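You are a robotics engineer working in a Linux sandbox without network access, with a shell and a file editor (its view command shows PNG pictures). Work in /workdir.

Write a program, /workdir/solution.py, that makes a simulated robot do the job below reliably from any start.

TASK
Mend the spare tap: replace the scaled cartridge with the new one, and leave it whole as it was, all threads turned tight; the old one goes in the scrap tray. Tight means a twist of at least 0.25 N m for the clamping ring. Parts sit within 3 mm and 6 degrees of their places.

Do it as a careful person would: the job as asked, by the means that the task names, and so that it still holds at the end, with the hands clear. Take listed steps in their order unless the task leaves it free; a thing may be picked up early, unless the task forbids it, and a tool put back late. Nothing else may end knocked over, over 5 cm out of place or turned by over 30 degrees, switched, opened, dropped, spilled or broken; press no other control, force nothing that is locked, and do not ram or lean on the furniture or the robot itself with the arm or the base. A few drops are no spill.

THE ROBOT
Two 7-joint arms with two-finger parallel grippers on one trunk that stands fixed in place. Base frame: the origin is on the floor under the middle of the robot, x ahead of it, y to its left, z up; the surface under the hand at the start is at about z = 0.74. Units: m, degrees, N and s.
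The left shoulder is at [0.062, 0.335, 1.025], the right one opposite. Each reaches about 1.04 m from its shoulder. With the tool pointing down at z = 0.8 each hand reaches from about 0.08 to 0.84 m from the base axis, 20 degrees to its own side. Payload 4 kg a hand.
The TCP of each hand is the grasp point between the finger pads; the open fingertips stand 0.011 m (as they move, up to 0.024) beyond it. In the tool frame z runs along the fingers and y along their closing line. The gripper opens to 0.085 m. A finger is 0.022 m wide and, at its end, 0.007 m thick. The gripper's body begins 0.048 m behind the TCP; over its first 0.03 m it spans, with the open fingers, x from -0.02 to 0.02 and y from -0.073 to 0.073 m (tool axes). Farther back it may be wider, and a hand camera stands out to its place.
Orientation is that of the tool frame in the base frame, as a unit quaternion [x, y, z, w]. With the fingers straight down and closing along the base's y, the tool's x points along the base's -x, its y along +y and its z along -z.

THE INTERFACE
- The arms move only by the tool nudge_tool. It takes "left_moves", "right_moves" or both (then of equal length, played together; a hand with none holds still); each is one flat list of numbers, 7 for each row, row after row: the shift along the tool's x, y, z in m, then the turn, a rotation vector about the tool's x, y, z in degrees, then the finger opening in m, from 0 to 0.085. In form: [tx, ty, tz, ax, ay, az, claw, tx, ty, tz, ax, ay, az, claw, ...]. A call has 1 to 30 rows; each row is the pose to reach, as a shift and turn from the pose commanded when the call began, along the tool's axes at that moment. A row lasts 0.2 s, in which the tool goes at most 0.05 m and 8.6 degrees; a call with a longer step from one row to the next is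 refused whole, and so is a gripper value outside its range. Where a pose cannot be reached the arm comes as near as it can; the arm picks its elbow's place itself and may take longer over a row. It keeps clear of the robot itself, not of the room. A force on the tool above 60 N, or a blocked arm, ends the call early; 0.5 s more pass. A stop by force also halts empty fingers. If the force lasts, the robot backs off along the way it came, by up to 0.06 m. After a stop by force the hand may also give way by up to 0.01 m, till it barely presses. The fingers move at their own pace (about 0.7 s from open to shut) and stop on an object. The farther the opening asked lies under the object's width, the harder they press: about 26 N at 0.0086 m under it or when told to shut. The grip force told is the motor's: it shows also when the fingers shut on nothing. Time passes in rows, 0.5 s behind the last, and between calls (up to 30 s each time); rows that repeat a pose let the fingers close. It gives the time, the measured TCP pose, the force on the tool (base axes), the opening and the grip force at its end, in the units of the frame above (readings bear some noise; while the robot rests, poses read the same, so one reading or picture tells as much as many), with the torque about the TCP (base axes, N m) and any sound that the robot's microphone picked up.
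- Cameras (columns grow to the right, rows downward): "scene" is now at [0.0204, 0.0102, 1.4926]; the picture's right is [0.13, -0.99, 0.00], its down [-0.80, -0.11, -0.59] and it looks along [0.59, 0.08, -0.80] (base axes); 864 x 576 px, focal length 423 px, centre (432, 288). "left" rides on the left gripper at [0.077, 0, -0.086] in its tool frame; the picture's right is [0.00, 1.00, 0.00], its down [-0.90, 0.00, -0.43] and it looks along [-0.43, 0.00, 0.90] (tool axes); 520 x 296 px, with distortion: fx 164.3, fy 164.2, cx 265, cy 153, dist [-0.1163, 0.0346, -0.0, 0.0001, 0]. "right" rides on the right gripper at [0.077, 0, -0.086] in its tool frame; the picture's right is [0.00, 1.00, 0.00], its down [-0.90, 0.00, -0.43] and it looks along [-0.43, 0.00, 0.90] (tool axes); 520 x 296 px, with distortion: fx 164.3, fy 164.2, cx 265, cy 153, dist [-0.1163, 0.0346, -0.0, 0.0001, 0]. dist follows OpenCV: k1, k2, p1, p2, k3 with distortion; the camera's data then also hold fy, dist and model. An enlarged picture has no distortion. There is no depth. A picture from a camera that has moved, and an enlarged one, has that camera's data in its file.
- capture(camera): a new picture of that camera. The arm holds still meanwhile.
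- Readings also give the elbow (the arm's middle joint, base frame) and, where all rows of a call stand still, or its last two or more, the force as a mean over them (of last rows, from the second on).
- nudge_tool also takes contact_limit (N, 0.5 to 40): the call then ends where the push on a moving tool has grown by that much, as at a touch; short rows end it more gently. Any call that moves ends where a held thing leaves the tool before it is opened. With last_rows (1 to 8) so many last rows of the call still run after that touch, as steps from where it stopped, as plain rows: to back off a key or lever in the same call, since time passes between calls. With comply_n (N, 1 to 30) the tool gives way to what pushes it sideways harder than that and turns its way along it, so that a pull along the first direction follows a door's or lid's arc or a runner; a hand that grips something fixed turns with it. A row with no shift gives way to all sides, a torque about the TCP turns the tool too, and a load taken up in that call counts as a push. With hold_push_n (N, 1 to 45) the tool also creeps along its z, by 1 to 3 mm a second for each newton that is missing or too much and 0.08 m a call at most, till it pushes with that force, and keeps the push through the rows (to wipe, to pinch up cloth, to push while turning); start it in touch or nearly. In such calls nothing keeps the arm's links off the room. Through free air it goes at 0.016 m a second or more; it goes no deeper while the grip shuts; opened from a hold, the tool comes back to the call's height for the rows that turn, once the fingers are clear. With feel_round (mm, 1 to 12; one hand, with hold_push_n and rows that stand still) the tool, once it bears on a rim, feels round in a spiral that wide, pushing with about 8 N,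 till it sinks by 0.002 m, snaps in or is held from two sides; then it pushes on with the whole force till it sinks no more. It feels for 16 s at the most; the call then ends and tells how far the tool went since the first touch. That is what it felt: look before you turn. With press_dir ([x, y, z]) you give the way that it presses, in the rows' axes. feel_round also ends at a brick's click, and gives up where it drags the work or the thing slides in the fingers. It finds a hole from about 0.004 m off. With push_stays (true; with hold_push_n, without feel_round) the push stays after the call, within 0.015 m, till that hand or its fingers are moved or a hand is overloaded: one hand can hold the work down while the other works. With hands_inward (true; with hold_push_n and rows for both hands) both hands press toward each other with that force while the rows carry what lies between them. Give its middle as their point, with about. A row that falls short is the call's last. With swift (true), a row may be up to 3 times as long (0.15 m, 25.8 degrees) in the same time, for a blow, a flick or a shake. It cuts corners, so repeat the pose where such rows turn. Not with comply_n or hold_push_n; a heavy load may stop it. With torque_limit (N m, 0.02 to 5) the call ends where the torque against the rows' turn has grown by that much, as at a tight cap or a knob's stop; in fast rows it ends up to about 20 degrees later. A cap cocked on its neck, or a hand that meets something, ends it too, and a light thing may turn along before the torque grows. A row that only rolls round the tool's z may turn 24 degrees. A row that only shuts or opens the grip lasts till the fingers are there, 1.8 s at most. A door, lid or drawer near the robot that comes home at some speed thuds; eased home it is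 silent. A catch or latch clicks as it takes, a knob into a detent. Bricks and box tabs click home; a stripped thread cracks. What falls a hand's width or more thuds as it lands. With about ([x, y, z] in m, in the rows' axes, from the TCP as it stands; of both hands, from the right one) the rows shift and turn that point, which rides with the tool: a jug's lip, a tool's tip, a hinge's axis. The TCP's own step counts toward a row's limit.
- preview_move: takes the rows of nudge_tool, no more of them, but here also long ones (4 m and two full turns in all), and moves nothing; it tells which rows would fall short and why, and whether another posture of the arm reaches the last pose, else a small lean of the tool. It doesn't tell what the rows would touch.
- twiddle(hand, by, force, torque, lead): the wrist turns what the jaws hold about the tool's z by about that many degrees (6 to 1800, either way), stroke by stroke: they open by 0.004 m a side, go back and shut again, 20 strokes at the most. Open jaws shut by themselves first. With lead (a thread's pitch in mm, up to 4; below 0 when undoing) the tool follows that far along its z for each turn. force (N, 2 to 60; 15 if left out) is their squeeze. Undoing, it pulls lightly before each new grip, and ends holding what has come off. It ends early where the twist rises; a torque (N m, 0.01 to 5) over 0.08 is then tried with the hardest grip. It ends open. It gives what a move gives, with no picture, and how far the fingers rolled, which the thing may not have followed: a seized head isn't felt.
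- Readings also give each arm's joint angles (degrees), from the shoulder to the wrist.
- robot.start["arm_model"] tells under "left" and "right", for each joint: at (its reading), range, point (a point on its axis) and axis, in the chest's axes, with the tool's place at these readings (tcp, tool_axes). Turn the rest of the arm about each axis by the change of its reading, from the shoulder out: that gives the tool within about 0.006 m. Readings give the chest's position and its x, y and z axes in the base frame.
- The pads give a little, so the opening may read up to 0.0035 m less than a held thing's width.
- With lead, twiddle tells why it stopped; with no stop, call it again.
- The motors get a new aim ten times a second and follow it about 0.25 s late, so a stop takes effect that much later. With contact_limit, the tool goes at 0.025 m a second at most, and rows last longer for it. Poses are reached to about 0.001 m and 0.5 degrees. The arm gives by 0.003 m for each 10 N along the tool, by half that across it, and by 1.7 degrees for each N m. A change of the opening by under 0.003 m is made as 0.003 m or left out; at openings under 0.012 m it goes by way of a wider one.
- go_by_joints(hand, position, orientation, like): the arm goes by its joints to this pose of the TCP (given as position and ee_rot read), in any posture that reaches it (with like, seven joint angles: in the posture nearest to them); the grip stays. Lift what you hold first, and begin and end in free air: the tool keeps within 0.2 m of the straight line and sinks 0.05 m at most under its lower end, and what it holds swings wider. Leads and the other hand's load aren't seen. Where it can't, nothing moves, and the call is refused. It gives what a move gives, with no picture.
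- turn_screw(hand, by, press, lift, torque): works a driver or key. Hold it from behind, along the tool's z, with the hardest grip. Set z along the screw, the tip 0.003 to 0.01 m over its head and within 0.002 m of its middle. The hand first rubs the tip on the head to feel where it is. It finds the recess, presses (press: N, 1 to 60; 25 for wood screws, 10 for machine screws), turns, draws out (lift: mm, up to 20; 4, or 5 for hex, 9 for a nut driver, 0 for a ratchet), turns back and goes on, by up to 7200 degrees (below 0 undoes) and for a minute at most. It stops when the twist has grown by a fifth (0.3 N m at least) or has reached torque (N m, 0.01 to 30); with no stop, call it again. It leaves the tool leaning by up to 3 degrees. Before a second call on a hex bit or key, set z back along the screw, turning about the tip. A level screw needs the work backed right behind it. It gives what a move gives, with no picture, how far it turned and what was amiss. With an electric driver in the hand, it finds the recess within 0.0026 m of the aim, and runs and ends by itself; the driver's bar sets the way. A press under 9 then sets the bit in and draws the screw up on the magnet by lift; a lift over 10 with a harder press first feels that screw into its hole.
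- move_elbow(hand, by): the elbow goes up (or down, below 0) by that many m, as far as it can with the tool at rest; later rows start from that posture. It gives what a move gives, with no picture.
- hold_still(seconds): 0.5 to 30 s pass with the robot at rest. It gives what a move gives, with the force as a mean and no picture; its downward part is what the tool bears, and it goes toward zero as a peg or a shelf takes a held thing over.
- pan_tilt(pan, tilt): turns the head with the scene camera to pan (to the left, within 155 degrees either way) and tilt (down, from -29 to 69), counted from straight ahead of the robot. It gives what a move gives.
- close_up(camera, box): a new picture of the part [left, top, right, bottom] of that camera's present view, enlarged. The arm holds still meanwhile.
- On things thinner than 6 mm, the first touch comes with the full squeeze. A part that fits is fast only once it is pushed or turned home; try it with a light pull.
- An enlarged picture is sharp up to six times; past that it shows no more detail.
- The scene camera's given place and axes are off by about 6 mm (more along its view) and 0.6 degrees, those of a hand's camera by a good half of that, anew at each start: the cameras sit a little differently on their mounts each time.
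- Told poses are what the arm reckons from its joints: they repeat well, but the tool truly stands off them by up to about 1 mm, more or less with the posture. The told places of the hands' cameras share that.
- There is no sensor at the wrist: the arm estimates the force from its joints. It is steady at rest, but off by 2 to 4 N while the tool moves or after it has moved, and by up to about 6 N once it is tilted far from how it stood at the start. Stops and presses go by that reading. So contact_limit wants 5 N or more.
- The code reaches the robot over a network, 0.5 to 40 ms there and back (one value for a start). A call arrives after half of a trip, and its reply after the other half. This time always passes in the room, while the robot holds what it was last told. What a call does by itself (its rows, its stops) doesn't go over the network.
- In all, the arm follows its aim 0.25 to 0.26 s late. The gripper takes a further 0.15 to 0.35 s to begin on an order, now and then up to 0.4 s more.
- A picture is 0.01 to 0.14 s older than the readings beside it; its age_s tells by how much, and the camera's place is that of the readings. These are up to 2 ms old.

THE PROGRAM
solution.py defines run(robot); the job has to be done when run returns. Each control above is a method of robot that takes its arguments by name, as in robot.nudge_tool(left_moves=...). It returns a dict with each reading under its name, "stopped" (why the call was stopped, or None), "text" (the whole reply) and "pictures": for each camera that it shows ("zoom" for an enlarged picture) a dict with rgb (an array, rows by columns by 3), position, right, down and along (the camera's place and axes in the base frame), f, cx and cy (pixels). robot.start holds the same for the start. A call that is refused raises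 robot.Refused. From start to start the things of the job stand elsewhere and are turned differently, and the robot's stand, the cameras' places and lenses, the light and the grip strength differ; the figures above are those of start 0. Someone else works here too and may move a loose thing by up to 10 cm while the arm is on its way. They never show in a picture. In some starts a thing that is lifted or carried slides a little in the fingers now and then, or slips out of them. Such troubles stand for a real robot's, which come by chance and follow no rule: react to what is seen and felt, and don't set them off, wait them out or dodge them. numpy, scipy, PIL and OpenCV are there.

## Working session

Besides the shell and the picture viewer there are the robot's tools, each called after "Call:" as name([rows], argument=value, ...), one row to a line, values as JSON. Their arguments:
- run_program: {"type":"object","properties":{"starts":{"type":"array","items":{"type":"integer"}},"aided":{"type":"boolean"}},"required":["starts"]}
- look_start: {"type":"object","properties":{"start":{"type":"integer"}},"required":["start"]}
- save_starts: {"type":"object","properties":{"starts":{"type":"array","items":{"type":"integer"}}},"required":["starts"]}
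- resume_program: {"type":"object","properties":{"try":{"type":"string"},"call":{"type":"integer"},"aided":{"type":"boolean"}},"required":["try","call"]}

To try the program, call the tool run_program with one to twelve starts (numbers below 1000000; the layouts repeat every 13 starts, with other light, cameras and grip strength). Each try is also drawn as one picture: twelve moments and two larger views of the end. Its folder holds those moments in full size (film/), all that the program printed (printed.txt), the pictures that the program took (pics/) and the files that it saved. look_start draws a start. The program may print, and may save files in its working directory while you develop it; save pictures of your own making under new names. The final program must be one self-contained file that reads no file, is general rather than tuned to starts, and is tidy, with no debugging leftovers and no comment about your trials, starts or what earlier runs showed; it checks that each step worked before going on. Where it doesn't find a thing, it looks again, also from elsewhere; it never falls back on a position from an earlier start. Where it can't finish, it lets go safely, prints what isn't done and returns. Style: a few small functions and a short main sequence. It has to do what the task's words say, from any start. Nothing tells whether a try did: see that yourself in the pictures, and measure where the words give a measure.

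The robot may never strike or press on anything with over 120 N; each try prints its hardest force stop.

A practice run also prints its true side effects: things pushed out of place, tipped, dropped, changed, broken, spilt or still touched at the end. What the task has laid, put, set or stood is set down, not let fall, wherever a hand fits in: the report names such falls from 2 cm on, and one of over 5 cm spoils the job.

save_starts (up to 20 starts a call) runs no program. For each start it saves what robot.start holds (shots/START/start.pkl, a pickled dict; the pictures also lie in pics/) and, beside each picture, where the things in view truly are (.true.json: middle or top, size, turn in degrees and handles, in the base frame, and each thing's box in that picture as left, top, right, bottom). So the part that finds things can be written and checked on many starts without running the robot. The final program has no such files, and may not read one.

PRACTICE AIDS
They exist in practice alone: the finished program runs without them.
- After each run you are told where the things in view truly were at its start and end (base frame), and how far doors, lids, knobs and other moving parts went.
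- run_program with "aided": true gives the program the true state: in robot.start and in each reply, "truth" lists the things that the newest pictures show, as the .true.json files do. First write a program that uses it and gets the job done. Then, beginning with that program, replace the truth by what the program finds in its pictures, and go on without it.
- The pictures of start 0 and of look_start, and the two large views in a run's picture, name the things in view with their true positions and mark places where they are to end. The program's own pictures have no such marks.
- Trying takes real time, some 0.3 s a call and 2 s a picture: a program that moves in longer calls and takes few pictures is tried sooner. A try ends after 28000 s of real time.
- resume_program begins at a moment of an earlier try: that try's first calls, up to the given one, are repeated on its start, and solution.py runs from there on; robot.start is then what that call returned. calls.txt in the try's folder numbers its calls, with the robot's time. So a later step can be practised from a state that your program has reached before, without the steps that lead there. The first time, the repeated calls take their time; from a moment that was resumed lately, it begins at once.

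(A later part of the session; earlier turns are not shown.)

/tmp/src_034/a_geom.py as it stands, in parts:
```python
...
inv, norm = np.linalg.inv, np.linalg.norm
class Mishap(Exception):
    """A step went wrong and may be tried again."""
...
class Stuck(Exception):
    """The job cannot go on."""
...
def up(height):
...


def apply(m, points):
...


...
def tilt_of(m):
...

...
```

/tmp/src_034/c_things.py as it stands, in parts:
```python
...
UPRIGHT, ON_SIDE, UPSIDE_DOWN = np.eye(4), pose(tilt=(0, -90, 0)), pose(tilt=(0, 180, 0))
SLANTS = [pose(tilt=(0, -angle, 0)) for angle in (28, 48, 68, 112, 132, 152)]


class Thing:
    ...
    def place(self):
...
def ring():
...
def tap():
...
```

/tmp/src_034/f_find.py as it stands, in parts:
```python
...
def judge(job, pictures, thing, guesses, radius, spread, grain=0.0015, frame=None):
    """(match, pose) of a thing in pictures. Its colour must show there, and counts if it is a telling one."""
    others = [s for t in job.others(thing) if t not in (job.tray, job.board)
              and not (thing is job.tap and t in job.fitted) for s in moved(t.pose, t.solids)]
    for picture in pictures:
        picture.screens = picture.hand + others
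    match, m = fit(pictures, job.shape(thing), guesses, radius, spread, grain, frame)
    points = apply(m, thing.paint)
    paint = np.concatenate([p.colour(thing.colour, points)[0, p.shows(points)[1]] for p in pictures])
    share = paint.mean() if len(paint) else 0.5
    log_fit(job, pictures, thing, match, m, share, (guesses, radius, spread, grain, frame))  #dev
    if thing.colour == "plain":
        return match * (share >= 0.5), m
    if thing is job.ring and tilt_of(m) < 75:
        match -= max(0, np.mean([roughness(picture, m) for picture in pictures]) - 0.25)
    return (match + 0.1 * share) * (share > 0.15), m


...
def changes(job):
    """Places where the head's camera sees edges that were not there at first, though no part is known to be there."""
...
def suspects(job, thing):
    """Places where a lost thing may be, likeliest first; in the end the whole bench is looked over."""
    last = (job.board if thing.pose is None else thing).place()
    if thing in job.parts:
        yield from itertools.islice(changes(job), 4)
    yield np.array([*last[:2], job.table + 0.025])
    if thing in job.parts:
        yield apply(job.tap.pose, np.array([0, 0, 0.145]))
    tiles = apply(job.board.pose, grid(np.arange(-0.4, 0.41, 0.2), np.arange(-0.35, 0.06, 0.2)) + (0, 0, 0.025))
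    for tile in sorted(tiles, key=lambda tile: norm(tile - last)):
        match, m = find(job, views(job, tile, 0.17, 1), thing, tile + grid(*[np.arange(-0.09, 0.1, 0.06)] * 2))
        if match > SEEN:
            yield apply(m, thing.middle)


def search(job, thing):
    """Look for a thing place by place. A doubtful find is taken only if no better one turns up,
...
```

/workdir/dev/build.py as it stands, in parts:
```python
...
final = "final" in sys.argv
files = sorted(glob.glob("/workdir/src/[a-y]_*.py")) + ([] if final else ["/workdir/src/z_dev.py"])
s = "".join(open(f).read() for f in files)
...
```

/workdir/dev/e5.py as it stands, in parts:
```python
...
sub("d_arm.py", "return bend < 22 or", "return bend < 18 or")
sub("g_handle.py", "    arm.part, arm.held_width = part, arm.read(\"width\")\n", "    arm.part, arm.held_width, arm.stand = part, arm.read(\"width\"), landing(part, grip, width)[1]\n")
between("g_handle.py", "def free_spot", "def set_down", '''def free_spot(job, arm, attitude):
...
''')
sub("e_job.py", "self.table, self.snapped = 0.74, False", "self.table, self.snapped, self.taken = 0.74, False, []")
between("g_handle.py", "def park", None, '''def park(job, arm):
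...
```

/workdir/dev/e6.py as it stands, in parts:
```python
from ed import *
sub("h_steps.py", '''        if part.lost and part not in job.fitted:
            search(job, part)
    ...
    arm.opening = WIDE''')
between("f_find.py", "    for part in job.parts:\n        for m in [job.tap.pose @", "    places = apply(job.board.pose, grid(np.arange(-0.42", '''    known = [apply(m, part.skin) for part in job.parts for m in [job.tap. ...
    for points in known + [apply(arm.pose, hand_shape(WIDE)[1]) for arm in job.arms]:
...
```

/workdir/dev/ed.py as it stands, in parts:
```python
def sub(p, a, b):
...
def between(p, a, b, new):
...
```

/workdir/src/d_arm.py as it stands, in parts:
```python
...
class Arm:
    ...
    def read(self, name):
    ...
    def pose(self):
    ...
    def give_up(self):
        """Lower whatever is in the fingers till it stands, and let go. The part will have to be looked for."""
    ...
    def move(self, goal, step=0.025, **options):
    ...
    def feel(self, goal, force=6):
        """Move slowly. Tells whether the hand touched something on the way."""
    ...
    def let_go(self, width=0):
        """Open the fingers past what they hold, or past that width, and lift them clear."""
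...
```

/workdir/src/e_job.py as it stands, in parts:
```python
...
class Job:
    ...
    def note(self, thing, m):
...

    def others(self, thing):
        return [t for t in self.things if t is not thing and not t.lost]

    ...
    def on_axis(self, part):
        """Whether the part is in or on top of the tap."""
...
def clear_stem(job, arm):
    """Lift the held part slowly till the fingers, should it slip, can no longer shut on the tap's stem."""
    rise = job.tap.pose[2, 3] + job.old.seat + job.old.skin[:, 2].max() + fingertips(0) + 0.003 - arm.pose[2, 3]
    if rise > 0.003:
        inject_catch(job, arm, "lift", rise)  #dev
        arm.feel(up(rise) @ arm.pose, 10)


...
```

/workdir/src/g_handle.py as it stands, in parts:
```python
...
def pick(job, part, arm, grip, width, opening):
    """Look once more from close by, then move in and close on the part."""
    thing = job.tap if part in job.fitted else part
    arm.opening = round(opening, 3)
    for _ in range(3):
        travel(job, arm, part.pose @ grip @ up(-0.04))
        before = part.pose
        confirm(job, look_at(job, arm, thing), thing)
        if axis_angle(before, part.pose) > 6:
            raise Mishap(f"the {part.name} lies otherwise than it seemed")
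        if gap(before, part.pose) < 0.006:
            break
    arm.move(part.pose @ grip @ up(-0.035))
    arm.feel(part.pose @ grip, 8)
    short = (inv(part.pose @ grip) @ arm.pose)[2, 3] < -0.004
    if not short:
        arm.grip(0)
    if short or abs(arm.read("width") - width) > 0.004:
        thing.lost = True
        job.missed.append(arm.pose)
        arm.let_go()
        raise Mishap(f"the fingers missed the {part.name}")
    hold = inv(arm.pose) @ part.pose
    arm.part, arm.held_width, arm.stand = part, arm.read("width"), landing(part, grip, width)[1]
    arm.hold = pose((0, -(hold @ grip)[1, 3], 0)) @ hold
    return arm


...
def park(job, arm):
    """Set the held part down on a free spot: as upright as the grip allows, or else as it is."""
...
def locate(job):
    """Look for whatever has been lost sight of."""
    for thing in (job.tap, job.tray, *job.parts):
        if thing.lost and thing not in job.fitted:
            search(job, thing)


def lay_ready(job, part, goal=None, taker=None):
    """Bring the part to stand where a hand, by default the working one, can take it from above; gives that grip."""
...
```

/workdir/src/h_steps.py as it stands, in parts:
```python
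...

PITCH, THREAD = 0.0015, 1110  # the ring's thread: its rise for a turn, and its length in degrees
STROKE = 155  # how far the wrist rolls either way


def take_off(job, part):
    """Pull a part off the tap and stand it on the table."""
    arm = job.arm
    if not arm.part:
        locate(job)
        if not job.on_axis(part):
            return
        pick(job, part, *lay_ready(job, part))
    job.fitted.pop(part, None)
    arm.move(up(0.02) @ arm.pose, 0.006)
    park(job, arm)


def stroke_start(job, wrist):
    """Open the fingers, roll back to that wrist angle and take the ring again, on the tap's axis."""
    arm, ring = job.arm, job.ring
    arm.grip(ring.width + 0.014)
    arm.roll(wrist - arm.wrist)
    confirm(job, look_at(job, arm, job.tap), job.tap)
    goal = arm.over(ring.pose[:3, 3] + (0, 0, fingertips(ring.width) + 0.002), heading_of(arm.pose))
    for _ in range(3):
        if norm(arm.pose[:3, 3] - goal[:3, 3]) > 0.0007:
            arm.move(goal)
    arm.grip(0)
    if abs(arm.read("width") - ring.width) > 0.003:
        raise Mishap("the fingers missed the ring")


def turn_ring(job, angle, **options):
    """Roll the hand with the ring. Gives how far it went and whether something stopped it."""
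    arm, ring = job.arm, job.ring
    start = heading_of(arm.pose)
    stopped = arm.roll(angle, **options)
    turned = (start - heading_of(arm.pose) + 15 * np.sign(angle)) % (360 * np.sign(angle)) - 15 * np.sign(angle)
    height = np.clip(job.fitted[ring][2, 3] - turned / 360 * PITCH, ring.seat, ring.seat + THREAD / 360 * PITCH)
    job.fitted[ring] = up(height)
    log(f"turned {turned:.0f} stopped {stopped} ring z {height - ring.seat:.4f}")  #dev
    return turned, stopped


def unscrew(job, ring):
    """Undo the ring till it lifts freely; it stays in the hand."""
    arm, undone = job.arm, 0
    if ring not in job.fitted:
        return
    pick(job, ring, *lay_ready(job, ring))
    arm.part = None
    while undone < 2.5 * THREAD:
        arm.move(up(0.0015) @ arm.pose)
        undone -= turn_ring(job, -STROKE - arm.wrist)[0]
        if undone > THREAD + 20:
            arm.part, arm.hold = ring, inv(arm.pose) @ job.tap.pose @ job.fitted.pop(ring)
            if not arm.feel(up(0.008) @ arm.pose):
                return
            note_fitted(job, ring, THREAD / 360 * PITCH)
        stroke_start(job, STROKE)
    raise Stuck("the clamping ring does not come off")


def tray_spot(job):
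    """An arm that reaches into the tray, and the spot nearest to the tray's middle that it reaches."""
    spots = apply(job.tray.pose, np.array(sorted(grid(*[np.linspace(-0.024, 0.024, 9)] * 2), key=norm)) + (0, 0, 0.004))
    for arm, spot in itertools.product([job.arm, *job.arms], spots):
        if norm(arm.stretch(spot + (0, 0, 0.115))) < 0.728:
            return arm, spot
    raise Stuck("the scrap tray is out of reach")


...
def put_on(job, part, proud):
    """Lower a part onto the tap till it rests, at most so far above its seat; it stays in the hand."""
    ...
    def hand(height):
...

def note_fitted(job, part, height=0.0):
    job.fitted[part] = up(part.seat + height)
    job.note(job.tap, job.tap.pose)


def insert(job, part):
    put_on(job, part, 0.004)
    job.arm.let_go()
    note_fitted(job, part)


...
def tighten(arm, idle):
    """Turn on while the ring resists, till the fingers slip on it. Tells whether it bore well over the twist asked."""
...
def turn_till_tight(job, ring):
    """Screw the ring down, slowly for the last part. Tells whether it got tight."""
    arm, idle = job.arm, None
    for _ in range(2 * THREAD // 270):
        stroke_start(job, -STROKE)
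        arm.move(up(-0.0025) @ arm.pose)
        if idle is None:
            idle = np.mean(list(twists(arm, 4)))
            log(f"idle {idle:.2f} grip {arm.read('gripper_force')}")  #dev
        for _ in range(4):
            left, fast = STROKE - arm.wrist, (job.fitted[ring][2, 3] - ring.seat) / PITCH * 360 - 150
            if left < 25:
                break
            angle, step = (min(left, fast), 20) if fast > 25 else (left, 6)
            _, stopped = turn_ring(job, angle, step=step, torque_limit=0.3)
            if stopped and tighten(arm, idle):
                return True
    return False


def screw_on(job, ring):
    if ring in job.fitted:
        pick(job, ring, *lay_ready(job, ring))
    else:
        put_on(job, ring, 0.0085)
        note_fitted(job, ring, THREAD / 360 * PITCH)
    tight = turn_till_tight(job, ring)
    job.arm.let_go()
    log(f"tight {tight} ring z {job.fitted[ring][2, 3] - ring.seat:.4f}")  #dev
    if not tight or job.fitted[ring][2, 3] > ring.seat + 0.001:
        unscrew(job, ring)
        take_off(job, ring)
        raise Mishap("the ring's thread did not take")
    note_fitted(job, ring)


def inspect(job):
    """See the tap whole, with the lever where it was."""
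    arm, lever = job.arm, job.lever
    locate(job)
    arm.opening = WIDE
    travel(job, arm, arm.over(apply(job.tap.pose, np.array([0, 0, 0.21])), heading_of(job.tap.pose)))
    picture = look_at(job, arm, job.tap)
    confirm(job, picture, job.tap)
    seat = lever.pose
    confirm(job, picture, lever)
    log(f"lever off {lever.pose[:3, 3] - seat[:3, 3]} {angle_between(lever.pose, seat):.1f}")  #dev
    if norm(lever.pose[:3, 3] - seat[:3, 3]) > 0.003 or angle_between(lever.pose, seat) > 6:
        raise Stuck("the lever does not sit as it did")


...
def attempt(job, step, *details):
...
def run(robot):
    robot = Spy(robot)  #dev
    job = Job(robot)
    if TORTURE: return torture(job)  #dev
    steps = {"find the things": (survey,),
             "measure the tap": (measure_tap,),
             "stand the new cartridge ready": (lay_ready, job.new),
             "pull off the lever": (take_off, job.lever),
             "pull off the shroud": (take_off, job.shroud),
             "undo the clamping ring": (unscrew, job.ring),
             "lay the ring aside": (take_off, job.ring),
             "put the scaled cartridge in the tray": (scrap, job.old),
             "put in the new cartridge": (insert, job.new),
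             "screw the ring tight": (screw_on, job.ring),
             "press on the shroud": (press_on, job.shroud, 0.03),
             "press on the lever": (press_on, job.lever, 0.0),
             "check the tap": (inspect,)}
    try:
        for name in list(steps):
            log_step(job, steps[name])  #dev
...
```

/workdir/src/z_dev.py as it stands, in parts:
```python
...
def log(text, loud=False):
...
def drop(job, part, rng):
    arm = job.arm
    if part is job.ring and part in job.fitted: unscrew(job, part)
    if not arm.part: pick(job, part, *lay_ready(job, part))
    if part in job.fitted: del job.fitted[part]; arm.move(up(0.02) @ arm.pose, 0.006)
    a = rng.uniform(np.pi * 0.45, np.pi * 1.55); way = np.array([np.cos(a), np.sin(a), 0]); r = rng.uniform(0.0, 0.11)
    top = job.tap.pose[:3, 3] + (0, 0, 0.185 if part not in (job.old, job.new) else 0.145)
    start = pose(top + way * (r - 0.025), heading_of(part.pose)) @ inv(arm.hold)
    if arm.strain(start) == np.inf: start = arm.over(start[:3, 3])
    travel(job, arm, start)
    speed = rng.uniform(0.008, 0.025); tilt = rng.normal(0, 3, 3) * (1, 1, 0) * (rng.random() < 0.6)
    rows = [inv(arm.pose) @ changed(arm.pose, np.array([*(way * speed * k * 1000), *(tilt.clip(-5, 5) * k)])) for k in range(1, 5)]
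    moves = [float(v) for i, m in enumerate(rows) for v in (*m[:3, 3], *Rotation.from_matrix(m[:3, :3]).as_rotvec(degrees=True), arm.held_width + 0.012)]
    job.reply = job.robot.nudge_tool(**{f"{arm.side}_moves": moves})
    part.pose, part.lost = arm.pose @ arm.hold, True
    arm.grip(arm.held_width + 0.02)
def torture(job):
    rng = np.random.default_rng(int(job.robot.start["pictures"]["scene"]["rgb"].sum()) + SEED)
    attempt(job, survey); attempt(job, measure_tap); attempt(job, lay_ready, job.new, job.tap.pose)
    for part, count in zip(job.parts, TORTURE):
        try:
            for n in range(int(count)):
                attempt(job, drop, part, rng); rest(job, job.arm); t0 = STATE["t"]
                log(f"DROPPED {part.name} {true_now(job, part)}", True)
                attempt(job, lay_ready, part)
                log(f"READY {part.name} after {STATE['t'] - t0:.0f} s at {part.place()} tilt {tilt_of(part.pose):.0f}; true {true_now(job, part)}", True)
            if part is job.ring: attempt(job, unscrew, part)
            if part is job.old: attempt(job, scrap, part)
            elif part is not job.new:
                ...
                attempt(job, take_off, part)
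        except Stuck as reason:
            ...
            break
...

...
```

```bash
cd /workdir/dev && cp -r ../src /tmp/src_042 && cat > /tmp/e1.py <<'EOF'
from ed import *
# 1. look on the tap first
sub("f_find.py", '''    last = (job.board if thing.pose is None else thing).place()
    if thing in job.parts:
        yield from itertools.islice(changes(job), 4)
    yield np.array([*last[:2], job.table + 0.025])
    if thing in job.parts:
        yield apply(job.tap.pose, np.array([0, 0, 0.145]))
''', '''    last = (job.board if thing.pose is None else thing).place()
    top = [apply(job.tap.pose, np.array([0, 0, 0.145]))] if thing in job.parts else []
    if top and thing.pose is not None and job.on_axis(thing):
        yield top.pop()
    if thing in job.parts:
        yield from itertools.islice(changes(job), 4)
    yield np.array([*last[:2], job.table + 0.025])
    yield from top
''')
# 5. hidden paint
sub("f_find.py", '''    share = paint.mean() if len(paint) else 0.5
''', '''    share = paint.sum() / max(len(paint), 12 * len(pictures)) if thing in job.parts else np.mean([*paint, 1])
''')
# 2. a miss
sub("g_handle.py", '''        thing.lost = True
        job.missed.append(arm.pose)
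        arm.let_go()
''', '''        job.fitted.pop(part, None)
        part.lost = True
        job.missed.append(arm.pose)
        arm.let_go()
''')
# 3. ring on its thread
sub("g_handle.py", '''    """Look for whatever has been lost sight of."""
    for thing in (job.tap, job.tray, *job.parts):
        if thing.lost and thing not in job.fitted:
            search(job, thing)
''', '''    """Look for whatever has been lost sight of. A ring that has fallen onto its thread may have caught it."""
    for thing in (job.tap, job.tray, *job.parts):
        if thing.lost and thing not in job.fitted:
            search(job, thing)
            m = inv(job.tap.pose) @ thing.pose
            if thing is job.ring and tilt_of(m) < 8 and norm(m[:3, 3] - (0, 0, thing.seat + THREAD)) < 0.007:
                job.note_fitted(thing, THREAD)
''')
sub("e_job.py", '''    def others(self, thing):
''', '''    def note_fitted(self, part, height=0.0):
        self.fitted[part] = up(part.seat + height)
        self.note(self.tap, self.tap.pose)

    def others(self, thing):
''')
sub("e_job.py", '''        arm.feel(up(rise) @ arm.pose, 10)
''', '''        if arm.feel(up(rise) @ arm.pose, 10):
            arm.give_up()
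            raise Mishap("the part caught on the tap")
''')
sub("c_things.py", '''SLANTS = [pose(tilt=(0, -angle, 0)) for angle in (28, 48, 68, 112, 132, 152)]
''', '''SLANTS = [pose(tilt=(0, -angle, 0)) for angle in (28, 48, 68, 112, 132, 152)]
PITCH, THREAD = 0.0015, 0.004625  # how far the ring rises in one turn, and on its whole thread
''')
between("h_steps.py", "PITCH, THREAD =", "def stroke_start", '''STROKE = 155  # how far the wrist rolls either way


''')
sub("h_steps.py", '''    """Roll the hand with the ring. Gives how far it went and whether something stopped it."""
''', '''    """Roll the hand with the ring, and keep track of its height. Tells whether something stopped the hand."""
''')
between("h_steps.py", "    height = np.clip(job.fitted[ring][2, 3] - turned", "def tray_spot", '''    job.note_fitted(ring, np.clip(job.height(ring) - turned / 360 * PITCH, 0, THREAD))
    log(f"turned {turned:.0f} stopped {stopped} ring z {job.height(ring):.4f}")  #dev
    return stopped


def unscrew(job, ring):
    """Undo the ring that is in the fingers, till it lifts freely."""
    arm = job.arm
    for _ in range(10):
        arm.part = None
        arm.move(up(0.0015) @ arm.pose)
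        turn_ring(job, -STROKE - arm.wrist)
        if job.height(ring) > THREAD - 1e-6:
            arm.part, arm.hold = ring, inv(arm.pose) @ job.tap.pose @ job.fitted.pop(ring)
            if not arm.feel(up(0.008) @ arm.pose):
                return
            job.note_fitted(ring, THREAD)
        stroke_start(job, STROKE)
    raise Stuck("the clamping ring does not come off")


def take_off(job, part):
    """Unscrew or pull a part off the tap, and stand it on the table."""
    arm = job.arm
    if not arm.part:
        locate(job)
        if not job.on_axis(part):
            return
        pick(job, part, *lay_ready(job, part))
    if part is job.ring and part in job.fitted:
        unscrew(job, part)
    elif job.fitted.pop(part, None) is not None:
        arm.move(up(0.02) @ arm.pose, 0.006)
    park(job, arm)


''')
sub("e_job.py", '''    def others(self, thing):
''', '''    def height(self, part):
        """How far above its seat a fitted part is."""
        return self.fitted[part][2, 3] - part.seat

    def others(self, thing):
''')
between("h_steps.py", "def note_fitted(job", "def insert", "")
import re
p = "/workdir/src/h_steps.py"; s = open(p).read()
s = s.replace("note_fitted(job, ring, THREAD / 360 * PITCH)", "job.note_fitted(ring, THREAD)").replace("note_fitted(job, part)", "job.note_fitted(part)").replace("note_fitted(job, ring)", "job.note_fitted(ring)")
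open(p, "w").write(s)
sub("h_steps.py", "for _ in range(2 * THREAD // 270):", "for _ in range(8):")
sub("h_steps.py", "(job.fitted[ring][2, 3] - ring.seat) / PITCH * 360 - 150", "job.height(ring) / PITCH * 360 - 150")
sub("h_steps.py", '''            _, stopped = turn_ring(job, angle, step=step, torque_limit=0.3)
            if stopped and tighten(arm, idle):
''', '''            if turn_ring(job, angle, step=step, torque_limit=0.3) and tighten(arm, idle):
''')
between("h_steps.py", "def screw_on", "def inspect", '''def screw_on(job, ring):
    locate(job)
    if ring in job.fitted:
        pick(job, ring, *lay_ready(job, ring))
    else:
        put_on(job, ring, 0.0085)
        job.note_fitted(ring, THREAD)
    tight = turn_till_tight(job, ring)
    job.arm.let_go()
    log(f"tight {tight} ring z {job.height(ring):.4f}")  #dev
    if not tight or job.height(ring) > 0.001:
        take_off(job, ring)
        raise Mishap("the ring's thread did not take")
    job.note_fitted(ring)


''')
sub("h_steps.py", '''             "undo the clamping ring": (unscrew, job.ring),
             "lay the ring aside": (take_off, job.ring),
''', '''             "unscrew the clamping ring": (take_off, job.ring),
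''')
EOF
PYTHONPATH=. python3 /tmp/e1.py && python3 build.py && grep -n "note_fitted\|THREAD" ../src/*.py | cut -c1-170; grep -h "^ *[0-9]* *[0-9.]* FIT .* \(shroud\|lever\|clamping ring\|scaled cartridge\|new cartridge\) match" ../runs/03[4-9]_*/log.txt ../runs/04*/log.txt 2>/dev/null | awk '{for(i=1;i<=NF;i++){if($i~/^match=/)m=substr($i,7); if($i~/^col=/)c=substr($i,5)}; if(m>0.33 && c==0.50) print}' | cut -c1-200 | head
```

```text
1731 lines
../src/c_things.py:5:PITCH, THREAD = 0.0015, 0.004625  # how far the ring rises in one turn, and on its whole thread
../src/e_job.py:39:    def note_fitted(self, part, height=0.0):
../src/g_handle.py:179:            if thing is job.ring and tilt_of(m) < 8 and norm(m[:3, 3] - (0, 0, thing.seat + THREAD)) < 0.007:
../src/g_handle.py:180:                job.note_fitted(thing, THREAD)
../src/h_steps.py:27:    job.note_fitted(ring, np.clip(job.height(ring) - turned / 360 * PITCH, 0, THREAD))
../src/h_steps.py:39:        if job.height(ring) > THREAD - 1e-6:
../src/h_steps.py:43:            job.note_fitted(ring, THREAD)
../src/h_steps.py:141:    job.note_fitted(part)
../src/h_steps.py:162:    job.note_fitted(part)
../src/h_steps.py:208:        job.note_fitted(ring, THREAD)
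../src/h_steps.py:215:    job.note_fitted(ring)
```

```bash
cd /workdir/dev && cat > /tmp/e2.py <<'EOF'
from ed import *
sub("h_steps.py", '''    if part is job.ring and part in job.fitted:
        unscrew(job, part)
    elif job.fitted.pop(part, None) is not None:
        arm.move(up(0.02) @ arm.pose, 0.006)
''', '''    if part is not job.ring:
        job.fitted.pop(part, None)
        arm.move(up(0.02) @ arm.pose, 0.006)
    elif part in job.fitted:
        unscrew(job, part)
''')
sub("z_dev.py", '''    if part is job.ring and part in job.fitted: unscrew(job, part)
    if not arm.part: pick(job, part, *lay_ready(job, part))
''', '''    if not arm.part: pick(job, part, *lay_ready(job, part))
    if part is job.ring and part in job.fitted: unscrew(job, part)
''')
sub("z_dev.py", '''            if part is job.ring: attempt(job, unscrew, part)
''', '')
EOF
PYTHONPATH=. python3 /tmp/e2.py && python3 build.py
```

```text
1731 lines
```

Call:
run_program(starts=[65,66,67,68,70,71,73,74,53018,53024,64,72], aided=true)

```text
start 65: the program ran to its end; ended at 584 s after 355 calls; force stops 0; side effects: none; picture: runs/043_start65/film.png
truly, at the start (base frame, m): new cartridge middle [0.471, -0.118, 0.757], turned 95.0 degrees; domed shroud middle [0.643, 0.06, 0.878], turned 0.0 degrees; mixer lever middle [0.643, 0.027, 0.905], turned 0.0 degrees; tap scrap top [0.608, 0.23, 0.752], turned -90.0 degrees; spare tap middle [0.643, 0.026, 0.812], turned 0.0 degrees
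truly, at the end (base frame, m): new cartridge middle [0.644, 0.059, 0.875], turned 1.0 degrees; domed shroud middle [0.644, 0.06, 0.878], turned -2.0 degrees; mixer lever middle [0.644, 0.027, 0.905], turned 0.0 degrees; scaled cartridge middle [0.608, 0.227, 0.787], turned 11.0 degrees; tap scrap top [0.609, 0.23, 0.752], turned -90.0 degrees; scrap tray middle [0.609, 0.23, 0.76], turned -90.0 degrees
 115  219.6 INJECTED catch lift clamping ring
Trying again: the clamping ring slipped out of the hand.
 121  228.8 MISHAP the clamping ring slipped out of the hand
Trying again: the fingers missed the scaled cartridge.
 153  290.9 MISHAP the fingers missed the scaled cartridge
 296  497.3 INJECTED catch on shroud
Trying again: the shroud slipped out of the hand.
 301  503.9 MISHAP the shroud slipped out of the hand
The tap is mended.
 355  583.8 END real 611

start 66: the program ran to its end; ended at 731 s after 409 calls; force stops 0; side effects: none; picture: runs/043_start66/film.png
truly, at the start (base frame, m): new cartridge middle [0.416, 0.019, 0.756], turned -92.0 degrees; domed shroud middle [0.593, 0.06, 0.878], turned 0.0 degrees; mixer lever middle [0.593, 0.027, 0.905], turned 0.0 degrees; tap scrap top [0.558, 0.23, 0.752], turned -90.0 degrees; scrap tray middle [0.558, 0.23, 0.76], turned -90.0 degrees; spare tap middle [0.593, 0.027, 0.812], turned 0.0 degrees
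truly, at the end (base frame, m): new cartridge middle [0.593, 0.058, 0.875], turned 0.0 degrees; domed shroud middle [0.594, 0.06, 0.878], turned -1.0 degrees; mixer lever middle [0.452, 0.076, 0.752], turned -29.0 degrees; scaled cartridge middle [0.56, 0.224, 0.787], turned 0.0 degrees; tap scrap top [0.559, 0.23, 0.752], turned -90.0 degrees; scrap tray middle [0.559, 0.23, 0.76], turned -90.0 degrees
  37   73.2 INJECTED catch down new cartridge
Trying again: the new cartridge slipped out of the hand.
  42   78.7 MISHAP the new cartridge slipped out of the hand
 173  306.5 INJECTED catch on clamping ring
Trying again: the clamping ring slipped out of the hand.
 178  312.7 MISHAP the clamping ring slipped out of the hand
Trying again: the lever sat askew in the hand.
 294  484.7 MISHAP the lever sat askew in the hand
Trying again: the lever slipped out of the hand.
 315  522.8 MISHAP the lever slipped out of the hand
Trying again: the lever slipped out of the hand.
 336  583.4 MISHAP the lever slipped out of the hand
Trying again: the lever is not where it was.
 373  658.1 MISHAP the lever is not where it was
Trying again: the lever slipped out of the hand.
 394  696.5 MISHAP the lever slipped out of the hand
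Trying again: the lever lies otherwise than it seemed.
 408  726.4 MISHAP the lever lies otherwise than it seemed
Stopped: it went wrong too often. Not done: press on the lever; check the tap.
 409  731.5 END real 696

start 67: the program ran to its end; ended at 532 s after 323 calls; force stops 0; side effects: none; picture: runs/043_start67/film.png
truly, at the start (base frame, m): new cartridge middle [0.562, -0.29, 0.783], turned 83.0 degrees; domed shroud middle [0.643, -0.04, 0.878], turned 0.0 degrees; mixer lever middle [0.643, -0.073, 0.905], turned 0.0 degrees; tap scrap top [0.608, 0.13, 0.752], turned -90.0 degrees; scrap tray middle [0.608, 0.13, 0.76], turned -90.0 degrees; spare tap middle [0.643, -0.073, 0.812], turned 0.0 degrees
truly, at the end (base frame, m): new cartridge middle [0.643, -0.041, 0.875], turned 1.0 degrees; domed shroud middle [0.643, -0.04, 0.878], turned 4.0 degrees; mixer lever middle [0.644, -0.072, 0.905], turned 2.0 degrees; scaled cartridge middle [0.602, 0.129, 0.787], turned -14.0 degrees; tap scrap top [0.608, 0.13, 0.752], turned -90.0 degrees
  88  163.8 INJECTED catch lift clamping ring
Trying again: the clamping ring slipped out of the hand.
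  94  173.1 MISHAP the clamping ring slipped out of the hand
Trying again: the fingers missed the scaled cartridge.
 127  229.0 MISHAP the fingers missed the scaled cartridge
 263  431.0 INJECTED catch on shroud
Trying again: the shroud slipped out of the hand.
 268  437.7 MISHAP the shroud slipped out of the hand
The tap is mended.
 323  532.0 END real 572

start 68: the program ran to its end; ended at 526 s after 318 calls; force stops 0; side effects: none; picture: runs/043_start68/film.png
truly, at the start (base frame, m): new cartridge middle [0.542, -0.283, 0.783], turned 144.0 degrees; domed shroud middle [0.643, -0.04, 0.878], turned 0.0 degrees; mixer lever middle [0.643, -0.073, 0.905], turned 0.0 degrees; tap scrap top [0.608, 0.13, 0.752], turned -90.0 degrees; scrap tray middle [0.608, 0.13, 0.76], turned -90.0 degrees; spare tap middle [0.643, -0.073, 0.812], turned 0.0 degrees; red work board middle [0.663, -0.065, 0.744], turned -90.0 degrees
truly, at the end (base frame, m): new cartridge middle [0.643, -0.041, 0.875], turned 0.0 degrees; domed shroud middle [0.642, -0.039, 0.878], turned 6.0 degrees; mixer lever middle [0.642, -0.072, 0.905], turned -1.0 degrees; scaled cartridge middle [0.603, 0.128, 0.787], turned 0.0 degrees; tap scrap top [0.608, 0.13, 0.752], turned -90.0 degrees
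  44   78.2 INJECTED catch lift shroud
Trying again: the shroud slipped out of the hand.
  50   88.5 MISHAP the shroud slipped out of the hand
 114  202.9 INJECTED catch lift clamping ring
Trying again: the clamping ring slipped out of the hand.
 120  211.5 MISHAP the clamping ring slipped out of the hand
Trying again: the shroud is not where it was.
 263  433.4 MISHAP the shroud is not where it was
The tap is mended.
 318  526.1 END real 529

start 70: the program ran to its end; ended at 676 s after 406 calls; force stops 0; side effects: none; picture: runs/043_start70/film.png
truly, at the start (base frame, m): new cartridge middle [0.556, -0.203, 0.783], turned -40.0 degrees; domed shroud middle [0.643, 0.06, 0.878], turned 0.0 degrees; mixer lever middle [0.643, 0.027, 0.905], turned 0.0 degrees; tap scrap top [0.608, 0.23, 0.752], turned -90.0 degrees
truly, at the end (base frame, m): new cartridge middle [0.643, 0.058, 0.875], turned 0.0 degrees; domed shroud middle [0.643, 0.06, 0.878], turned -2.0 degrees; mixer lever middle [0.643, 0.027, 0.905], turned 1.0 degrees; scaled cartridge middle [0.609, 0.229, 0.787], turned 0.0 degrees; tap scrap top [0.608, 0.23, 0.752], turned -90.0 degrees; scrap tray middle [0.608, 0.23, 0.76], turned -90.0 degrees
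  35   72.2 INJECTED catch down new cartridge
Trying again: the new cartridge slipped out of the hand.
  40   77.7 MISHAP the new cartridge slipped out of the hand
  69  129.7 INJECTED catch lift shroud
Trying again: the shroud slipped out of the hand.
  75  139.2 MISHAP the shroud slipped out of the hand
 135  252.6 INJECTED catch lift clamping ring
Trying again: the clamping ring slipped out of the hand.
 140  260.8 MISHAP the clamping ring slipped out of the hand
Trying again: the clamping ring slipped out of the hand.
 182  347.5 MISHAP the clamping ring slipped out of the hand
 239  439.0 INJECTED catch on clamping ring
Trying again: the clamping ring slipped out of the hand.
 244  445.1 MISHAP the clamping ring slipped out of the hand
 347  587.8 INJECTED catch on shroud
Trying again: the shroud slipped out of the hand.
 352  594.2 MISHAP the shroud slipped out of the hand
The tap is mended.
 406  676.0 END real 682

start 71: the program ran to its end; ended at 778 s after 427 calls; force stops 0; side effects: none; picture: runs/043_start71/film.png
truly, at the start (base frame, m): new cartridge middle [0.503, -0.302, 0.783], turned -9.0 degrees; domed shroud middle [0.593, -0.09, 0.878], turned 0.0 degrees; mixer lever middle [0.593, -0.123, 0.905], turned 0.0 degrees; tap scrap top [0.558, 0.08, 0.752], turned -90.0 degrees; scrap tray middle [0.558, 0.08, 0.76], turned -90.0 degrees; spare tap middle [0.593, -0.124, 0.812], turned 0.0 degrees
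truly, at the end (base frame, m): new cartridge middle [0.593, -0.091, 0.875], turned 2.0 degrees; domed shroud middle [0.592, -0.09, 0.878], turned 0.0 degrees; mixer lever middle [0.593, -0.123, 0.905], turned 1.0 degrees; scaled cartridge middle [0.558, 0.079, 0.787], turned 1.0 degrees; tap scrap top [0.558, 0.08, 0.752], turned -90.0 degrees; spare tap middle [0.593, -0.123, 0.812], turned 1.0 degrees
 102  176.4 INJECTED catch lift clamping ring
Trying again: the clamping ring slipped out of the hand.
 108  186.0 MISHAP the clamping ring slipped out of the hand
 188  315.5 INJECTED catch on clamping ring
Trying again: the part caught on the tap.
 196  340.6 MISHAP the part caught on the tap
Trying again: the lever is not where it was.
 301  490.6 MISHAP the lever is not where it was
Trying again: the lever slipped out of the hand.
 331  564.0 MISHAP the lever slipped out of the hand
Trying again: the lever slipped out of the hand.
 383  678.2 MISHAP the lever slipped out of the hand
The tap is mended.
 427  777.8 END real 784

start 73: the program ran to its end; ended at 770 s after 434 calls; force stops 0; side effects: none; picture: runs/043_start73/film.png
truly, at the start (base frame, m): new cartridge middle [0.611, -0.227, 0.783], turned -87.0 degrees; domed shroud middle [0.643, 0.01, 0.878], turned 0.0 degrees; mixer lever middle [0.643, -0.023, 0.905], turned 0.0 degrees; tap scrap top [0.608, 0.18, 0.752], turned -90.0 degrees; scrap tray middle [0.608, 0.18, 0.76], turned -90.0 degrees; spare tap middle [0.643, -0.024, 0.812], turned 0.0 degrees
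truly, at the end (base frame, m): new cartridge middle [0.642, 0.011, 0.875], turned 6.0 degrees; domed shroud middle [0.641, 0.013, 0.878], turned 7.0 degrees; mixer lever middle [0.645, -0.02, 0.905], turned 6.0 degrees; scaled cartridge middle [0.607, 0.18, 0.787], turned 8.0 degrees; tap scrap top [0.608, 0.181, 0.752], turned -90.0 degrees; scrap tray middle [0.608, 0.181, 0.76], turned -90.0 degrees
Trying again: the new cartridge slipped out of the hand.
  38   75.4 MISHAP the new cartridge slipped out of the hand
Trying again: the new cartridge slipped out of the hand.
  60  122.2 MISHAP the new cartridge slipped out of the hand
 136  275.1 INJECTED catch lift clamping ring
Trying again: the clamping ring slipped out of the hand.
 142  283.2 MISHAP the clamping ring slipped out of the hand
 241  456.2 INJECTED catch on clamping ring
Trying again: the part caught on the tap.
 249  475.9 MISHAP the part caught on the tap
Trying again: the shroud is not where it was.
 339  604.4 MISHAP the shroud is not where it was
 375  681.9 INJECTED catch on shroud
Trying again: the shroud slipped out of the hand.
 380  688.6 MISHAP the shroud slipped out of the hand
The tap is mended.
 434  770.5 END real 725

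start 74: the program ran to its end; ended at 544 s after 323 calls; force stops 0; side effects: none; picture: runs/043_start74/film.png
truly, at the start (base frame, m): new cartridge middle [0.541, -0.154, 0.783], turned -12.0 degrees; domed shroud middle [0.643, 0.06, 0.878], turned 0.0 degrees; mixer lever middle [0.643, 0.027, 0.905], turned 0.0 degrees; tap scrap top [0.608, 0.23, 0.752], turned -90.0 degrees; scrap tray middle [0.608, 0.23, 0.76], turned -90.0 degrees
truly, at the end (base frame, m): new cartridge middle [0.643, 0.059, 0.875], turned 1.0 degrees; domed shroud middle [0.643, 0.061, 0.878], turned 0.0 degrees; mixer lever middle [0.643, 0.028, 0.905], turned 0.0 degrees; scaled cartridge middle [0.607, 0.23, 0.787], turned 19.0 degrees; tap scrap top [0.608, 0.23, 0.752], turned -90.0 degrees; scrap tray middle [0.608, 0.23, 0.76], turned -90.0 degrees
  93  179.1 INJECTED catch lift clamping ring
Trying again: the clamping ring slipped out of the hand.
  99  188.2 MISHAP the clamping ring slipped out of the hand
Trying again: the fingers missed the scaled cartridge.
 131  250.8 MISHAP the fingers missed the scaled cartridge
 264  455.6 INJECTED catch on shroud
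Trying again: the shroud slipped out of the hand.
 269  462.0 MISHAP the shroud slipped out of the hand
The tap is mended.
 323  543.5 END real 553

start 53018: the program ran to its end; ended at 606 s after 362 calls; force stops 0; side effects: none; picture: runs/043_start53018/film.png
truly, at the start (base frame, m): new cartridge middle [0.402, -0.01, 0.759], turned 101.0 degrees; domed shroud middle [0.593, 0.06, 0.878], turned 0.0 degrees; mixer lever middle [0.593, 0.027, 0.905], turned 0.0 degrees; tap scrap top [0.558, 0.23, 0.752], turned -90.0 degrees; spare tap middle [0.593, 0.027, 0.812], turned 0.0 degrees; scrap tray middle [0.558, 0.23, 0.76], turned -90.0 degrees
truly, at the end (base frame, m): new cartridge middle [0.592, 0.058, 0.875], turned 0.0 degrees; domed shroud middle [0.593, 0.059, 0.878], turned 1.0 degrees; mixer lever middle [0.593, 0.026, 0.905], turned 1.0 degrees; scaled cartridge middle [0.557, 0.228, 0.787], turned 1.0 degrees; tap scrap top [0.558, 0.23, 0.752], turned -90.0 degrees; scrap tray middle [0.558, 0.23, 0.76], turned -90.0 degrees
  36   68.9 INJECTED catch down new cartridge
Trying again: the new cartridge slipped out of the hand.
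  41   74.6 MISHAP the new cartridge slipped out of the hand
 143  264.0 INJECTED catch lift clamping ring
Trying again: the clamping ring slipped out of the hand.
 149  272.6 MISHAP the clamping ring slipped out of the hand
 233  418.1 INJECTED catch on clamping ring
Trying again: the clamping ring slipped out of the hand.
 238  424.0 MISHAP the clamping ring slipped out of the hand
The tap is mended.
 362  606.2 END real 624

start 53024: the program ran to its end; ended at 532 s after 330 calls; force stops 0; side effects: none; picture: runs/043_start53024/film.png
truly, at the start (base frame, m): new cartridge middle [0.491, 0.001, 0.783], turned -35.0 degrees; domed shroud middle [0.593, 0.11, 0.878], turned 0.0 degrees; mixer lever middle [0.593, 0.077, 0.905], turned 0.0 degrees; tap scrap top [0.558, 0.28, 0.752], turned -90.0 degrees; spare tap middle [0.593, 0.076, 0.812], turned 0.0 degrees; red work board middle [0.613, 0.085, 0.744], turned -90.0 degrees; scrap tray middle [0.558, 0.28, 0.76], turned -90.0 degrees
truly, at the end (base frame, m): new cartridge middle [0.593, 0.109, 0.875], turned 0.0 degrees; domed shroud middle [0.593, 0.11, 0.878], turned 0.0 degrees; mixer lever middle [0.593, 0.077, 0.905], turned 0.0 degrees; scaled cartridge middle [0.558, 0.277, 0.787], turned 11.0 degrees; tap scrap top [0.558, 0.28, 0.752], turned -90.0 degrees; scrap tray middle [0.558, 0.28, 0.76], turned -90.0 degrees
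Trying again: the lever slipped out of the hand.
  39   71.9 MISHAP the lever slipped out of the hand
 102  187.6 INJECTED catch lift clamping ring
Trying again: the clamping ring slipped out of the hand.
 108  197.1 MISHAP the clamping ring slipped out of the hand
Trying again: the fingers missed the scaled cartridge.
 140  259.4 MISHAP the fingers missed the scaled cartridge
 198  346.5 INJECTED catch on clamping ring
Trying again: the clamping ring slipped out of the hand.
 203  352.1 MISHAP the clamping ring slipped out of the hand
The tap is mended.
 330  531.5 END real 540

start 64: the program ran to its end; ended at 584 s after 342 calls; force stops 0; side effects: none; picture: runs/043_start64/film.png
truly, at the start (base frame, m): new cartridge middle [0.512, -0.236, 0.757], turned -85.0 degrees; domed shroud middle [0.693, -0.09, 0.878], turned 0.0 degrees; mixer lever middle [0.693, -0.123, 0.905], turned 0.0 degrees; tap scrap top [0.658, 0.08, 0.752], turned -90.0 degrees
truly, at the end (base frame, m): new cartridge middle [0.693, -0.091, 0.875], turned 0.0 degrees; domed shroud middle [0.693, -0.09, 0.878], turned 0.0 degrees; mixer lever middle [0.694, -0.123, 0.905], turned 1.0 degrees; scaled cartridge middle [0.647, 0.071, 0.787], turned 0.0 degrees; tap scrap top [0.658, 0.08, 0.752], turned -90.0 degrees
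  70  133.7 INJECTED catch lift shroud
Trying again: the shroud slipped out of the hand.
  76  143.5 MISHAP the shroud slipped out of the hand
 195  345.9 INJECTED catch on clamping ring
Trying again: the clamping ring did not go on.
 204  372.4 MISHAP the clamping ring did not go on
The tap is mended.
 342  583.5 END real 577

start 72: the program ran to its end; ended at 431 s after 251 calls; force stops 0; side effects: none; picture: runs/043_start72/film.png
truly, at the start (base frame, m): new cartridge middle [0.543, -0.159, 0.783], turned 144.0 degrees; domed shroud middle [0.643, 0.01, 0.878], turned 0.0 degrees; mixer lever middle [0.643, -0.023, 0.905], turned 0.0 degrees; tap scrap top [0.608, 0.18, 0.752], turned -90.0 degrees; scrap tray middle [0.608, 0.18, 0.76], turned -90.0 degrees; spare tap middle [0.643, -0.024, 0.812], turned 0.0 degrees
truly, at the end (base frame, m): new cartridge middle [0.642, 0.009, 0.875], turned 1.0 degrees; domed shroud middle [0.642, 0.01, 0.878], turned 1.0 degrees; mixer lever middle [0.643, -0.023, 0.905], turned 1.0 degrees; scaled cartridge middle [0.608, 0.179, 0.787], turned 0.0 degrees; tap scrap top [0.608, 0.18, 0.752], turned -90.0 degrees; scrap tray middle [0.608, 0.18, 0.76], turned -90.0 degrees
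The tap is mended.
 251  431.2 END real 453
```

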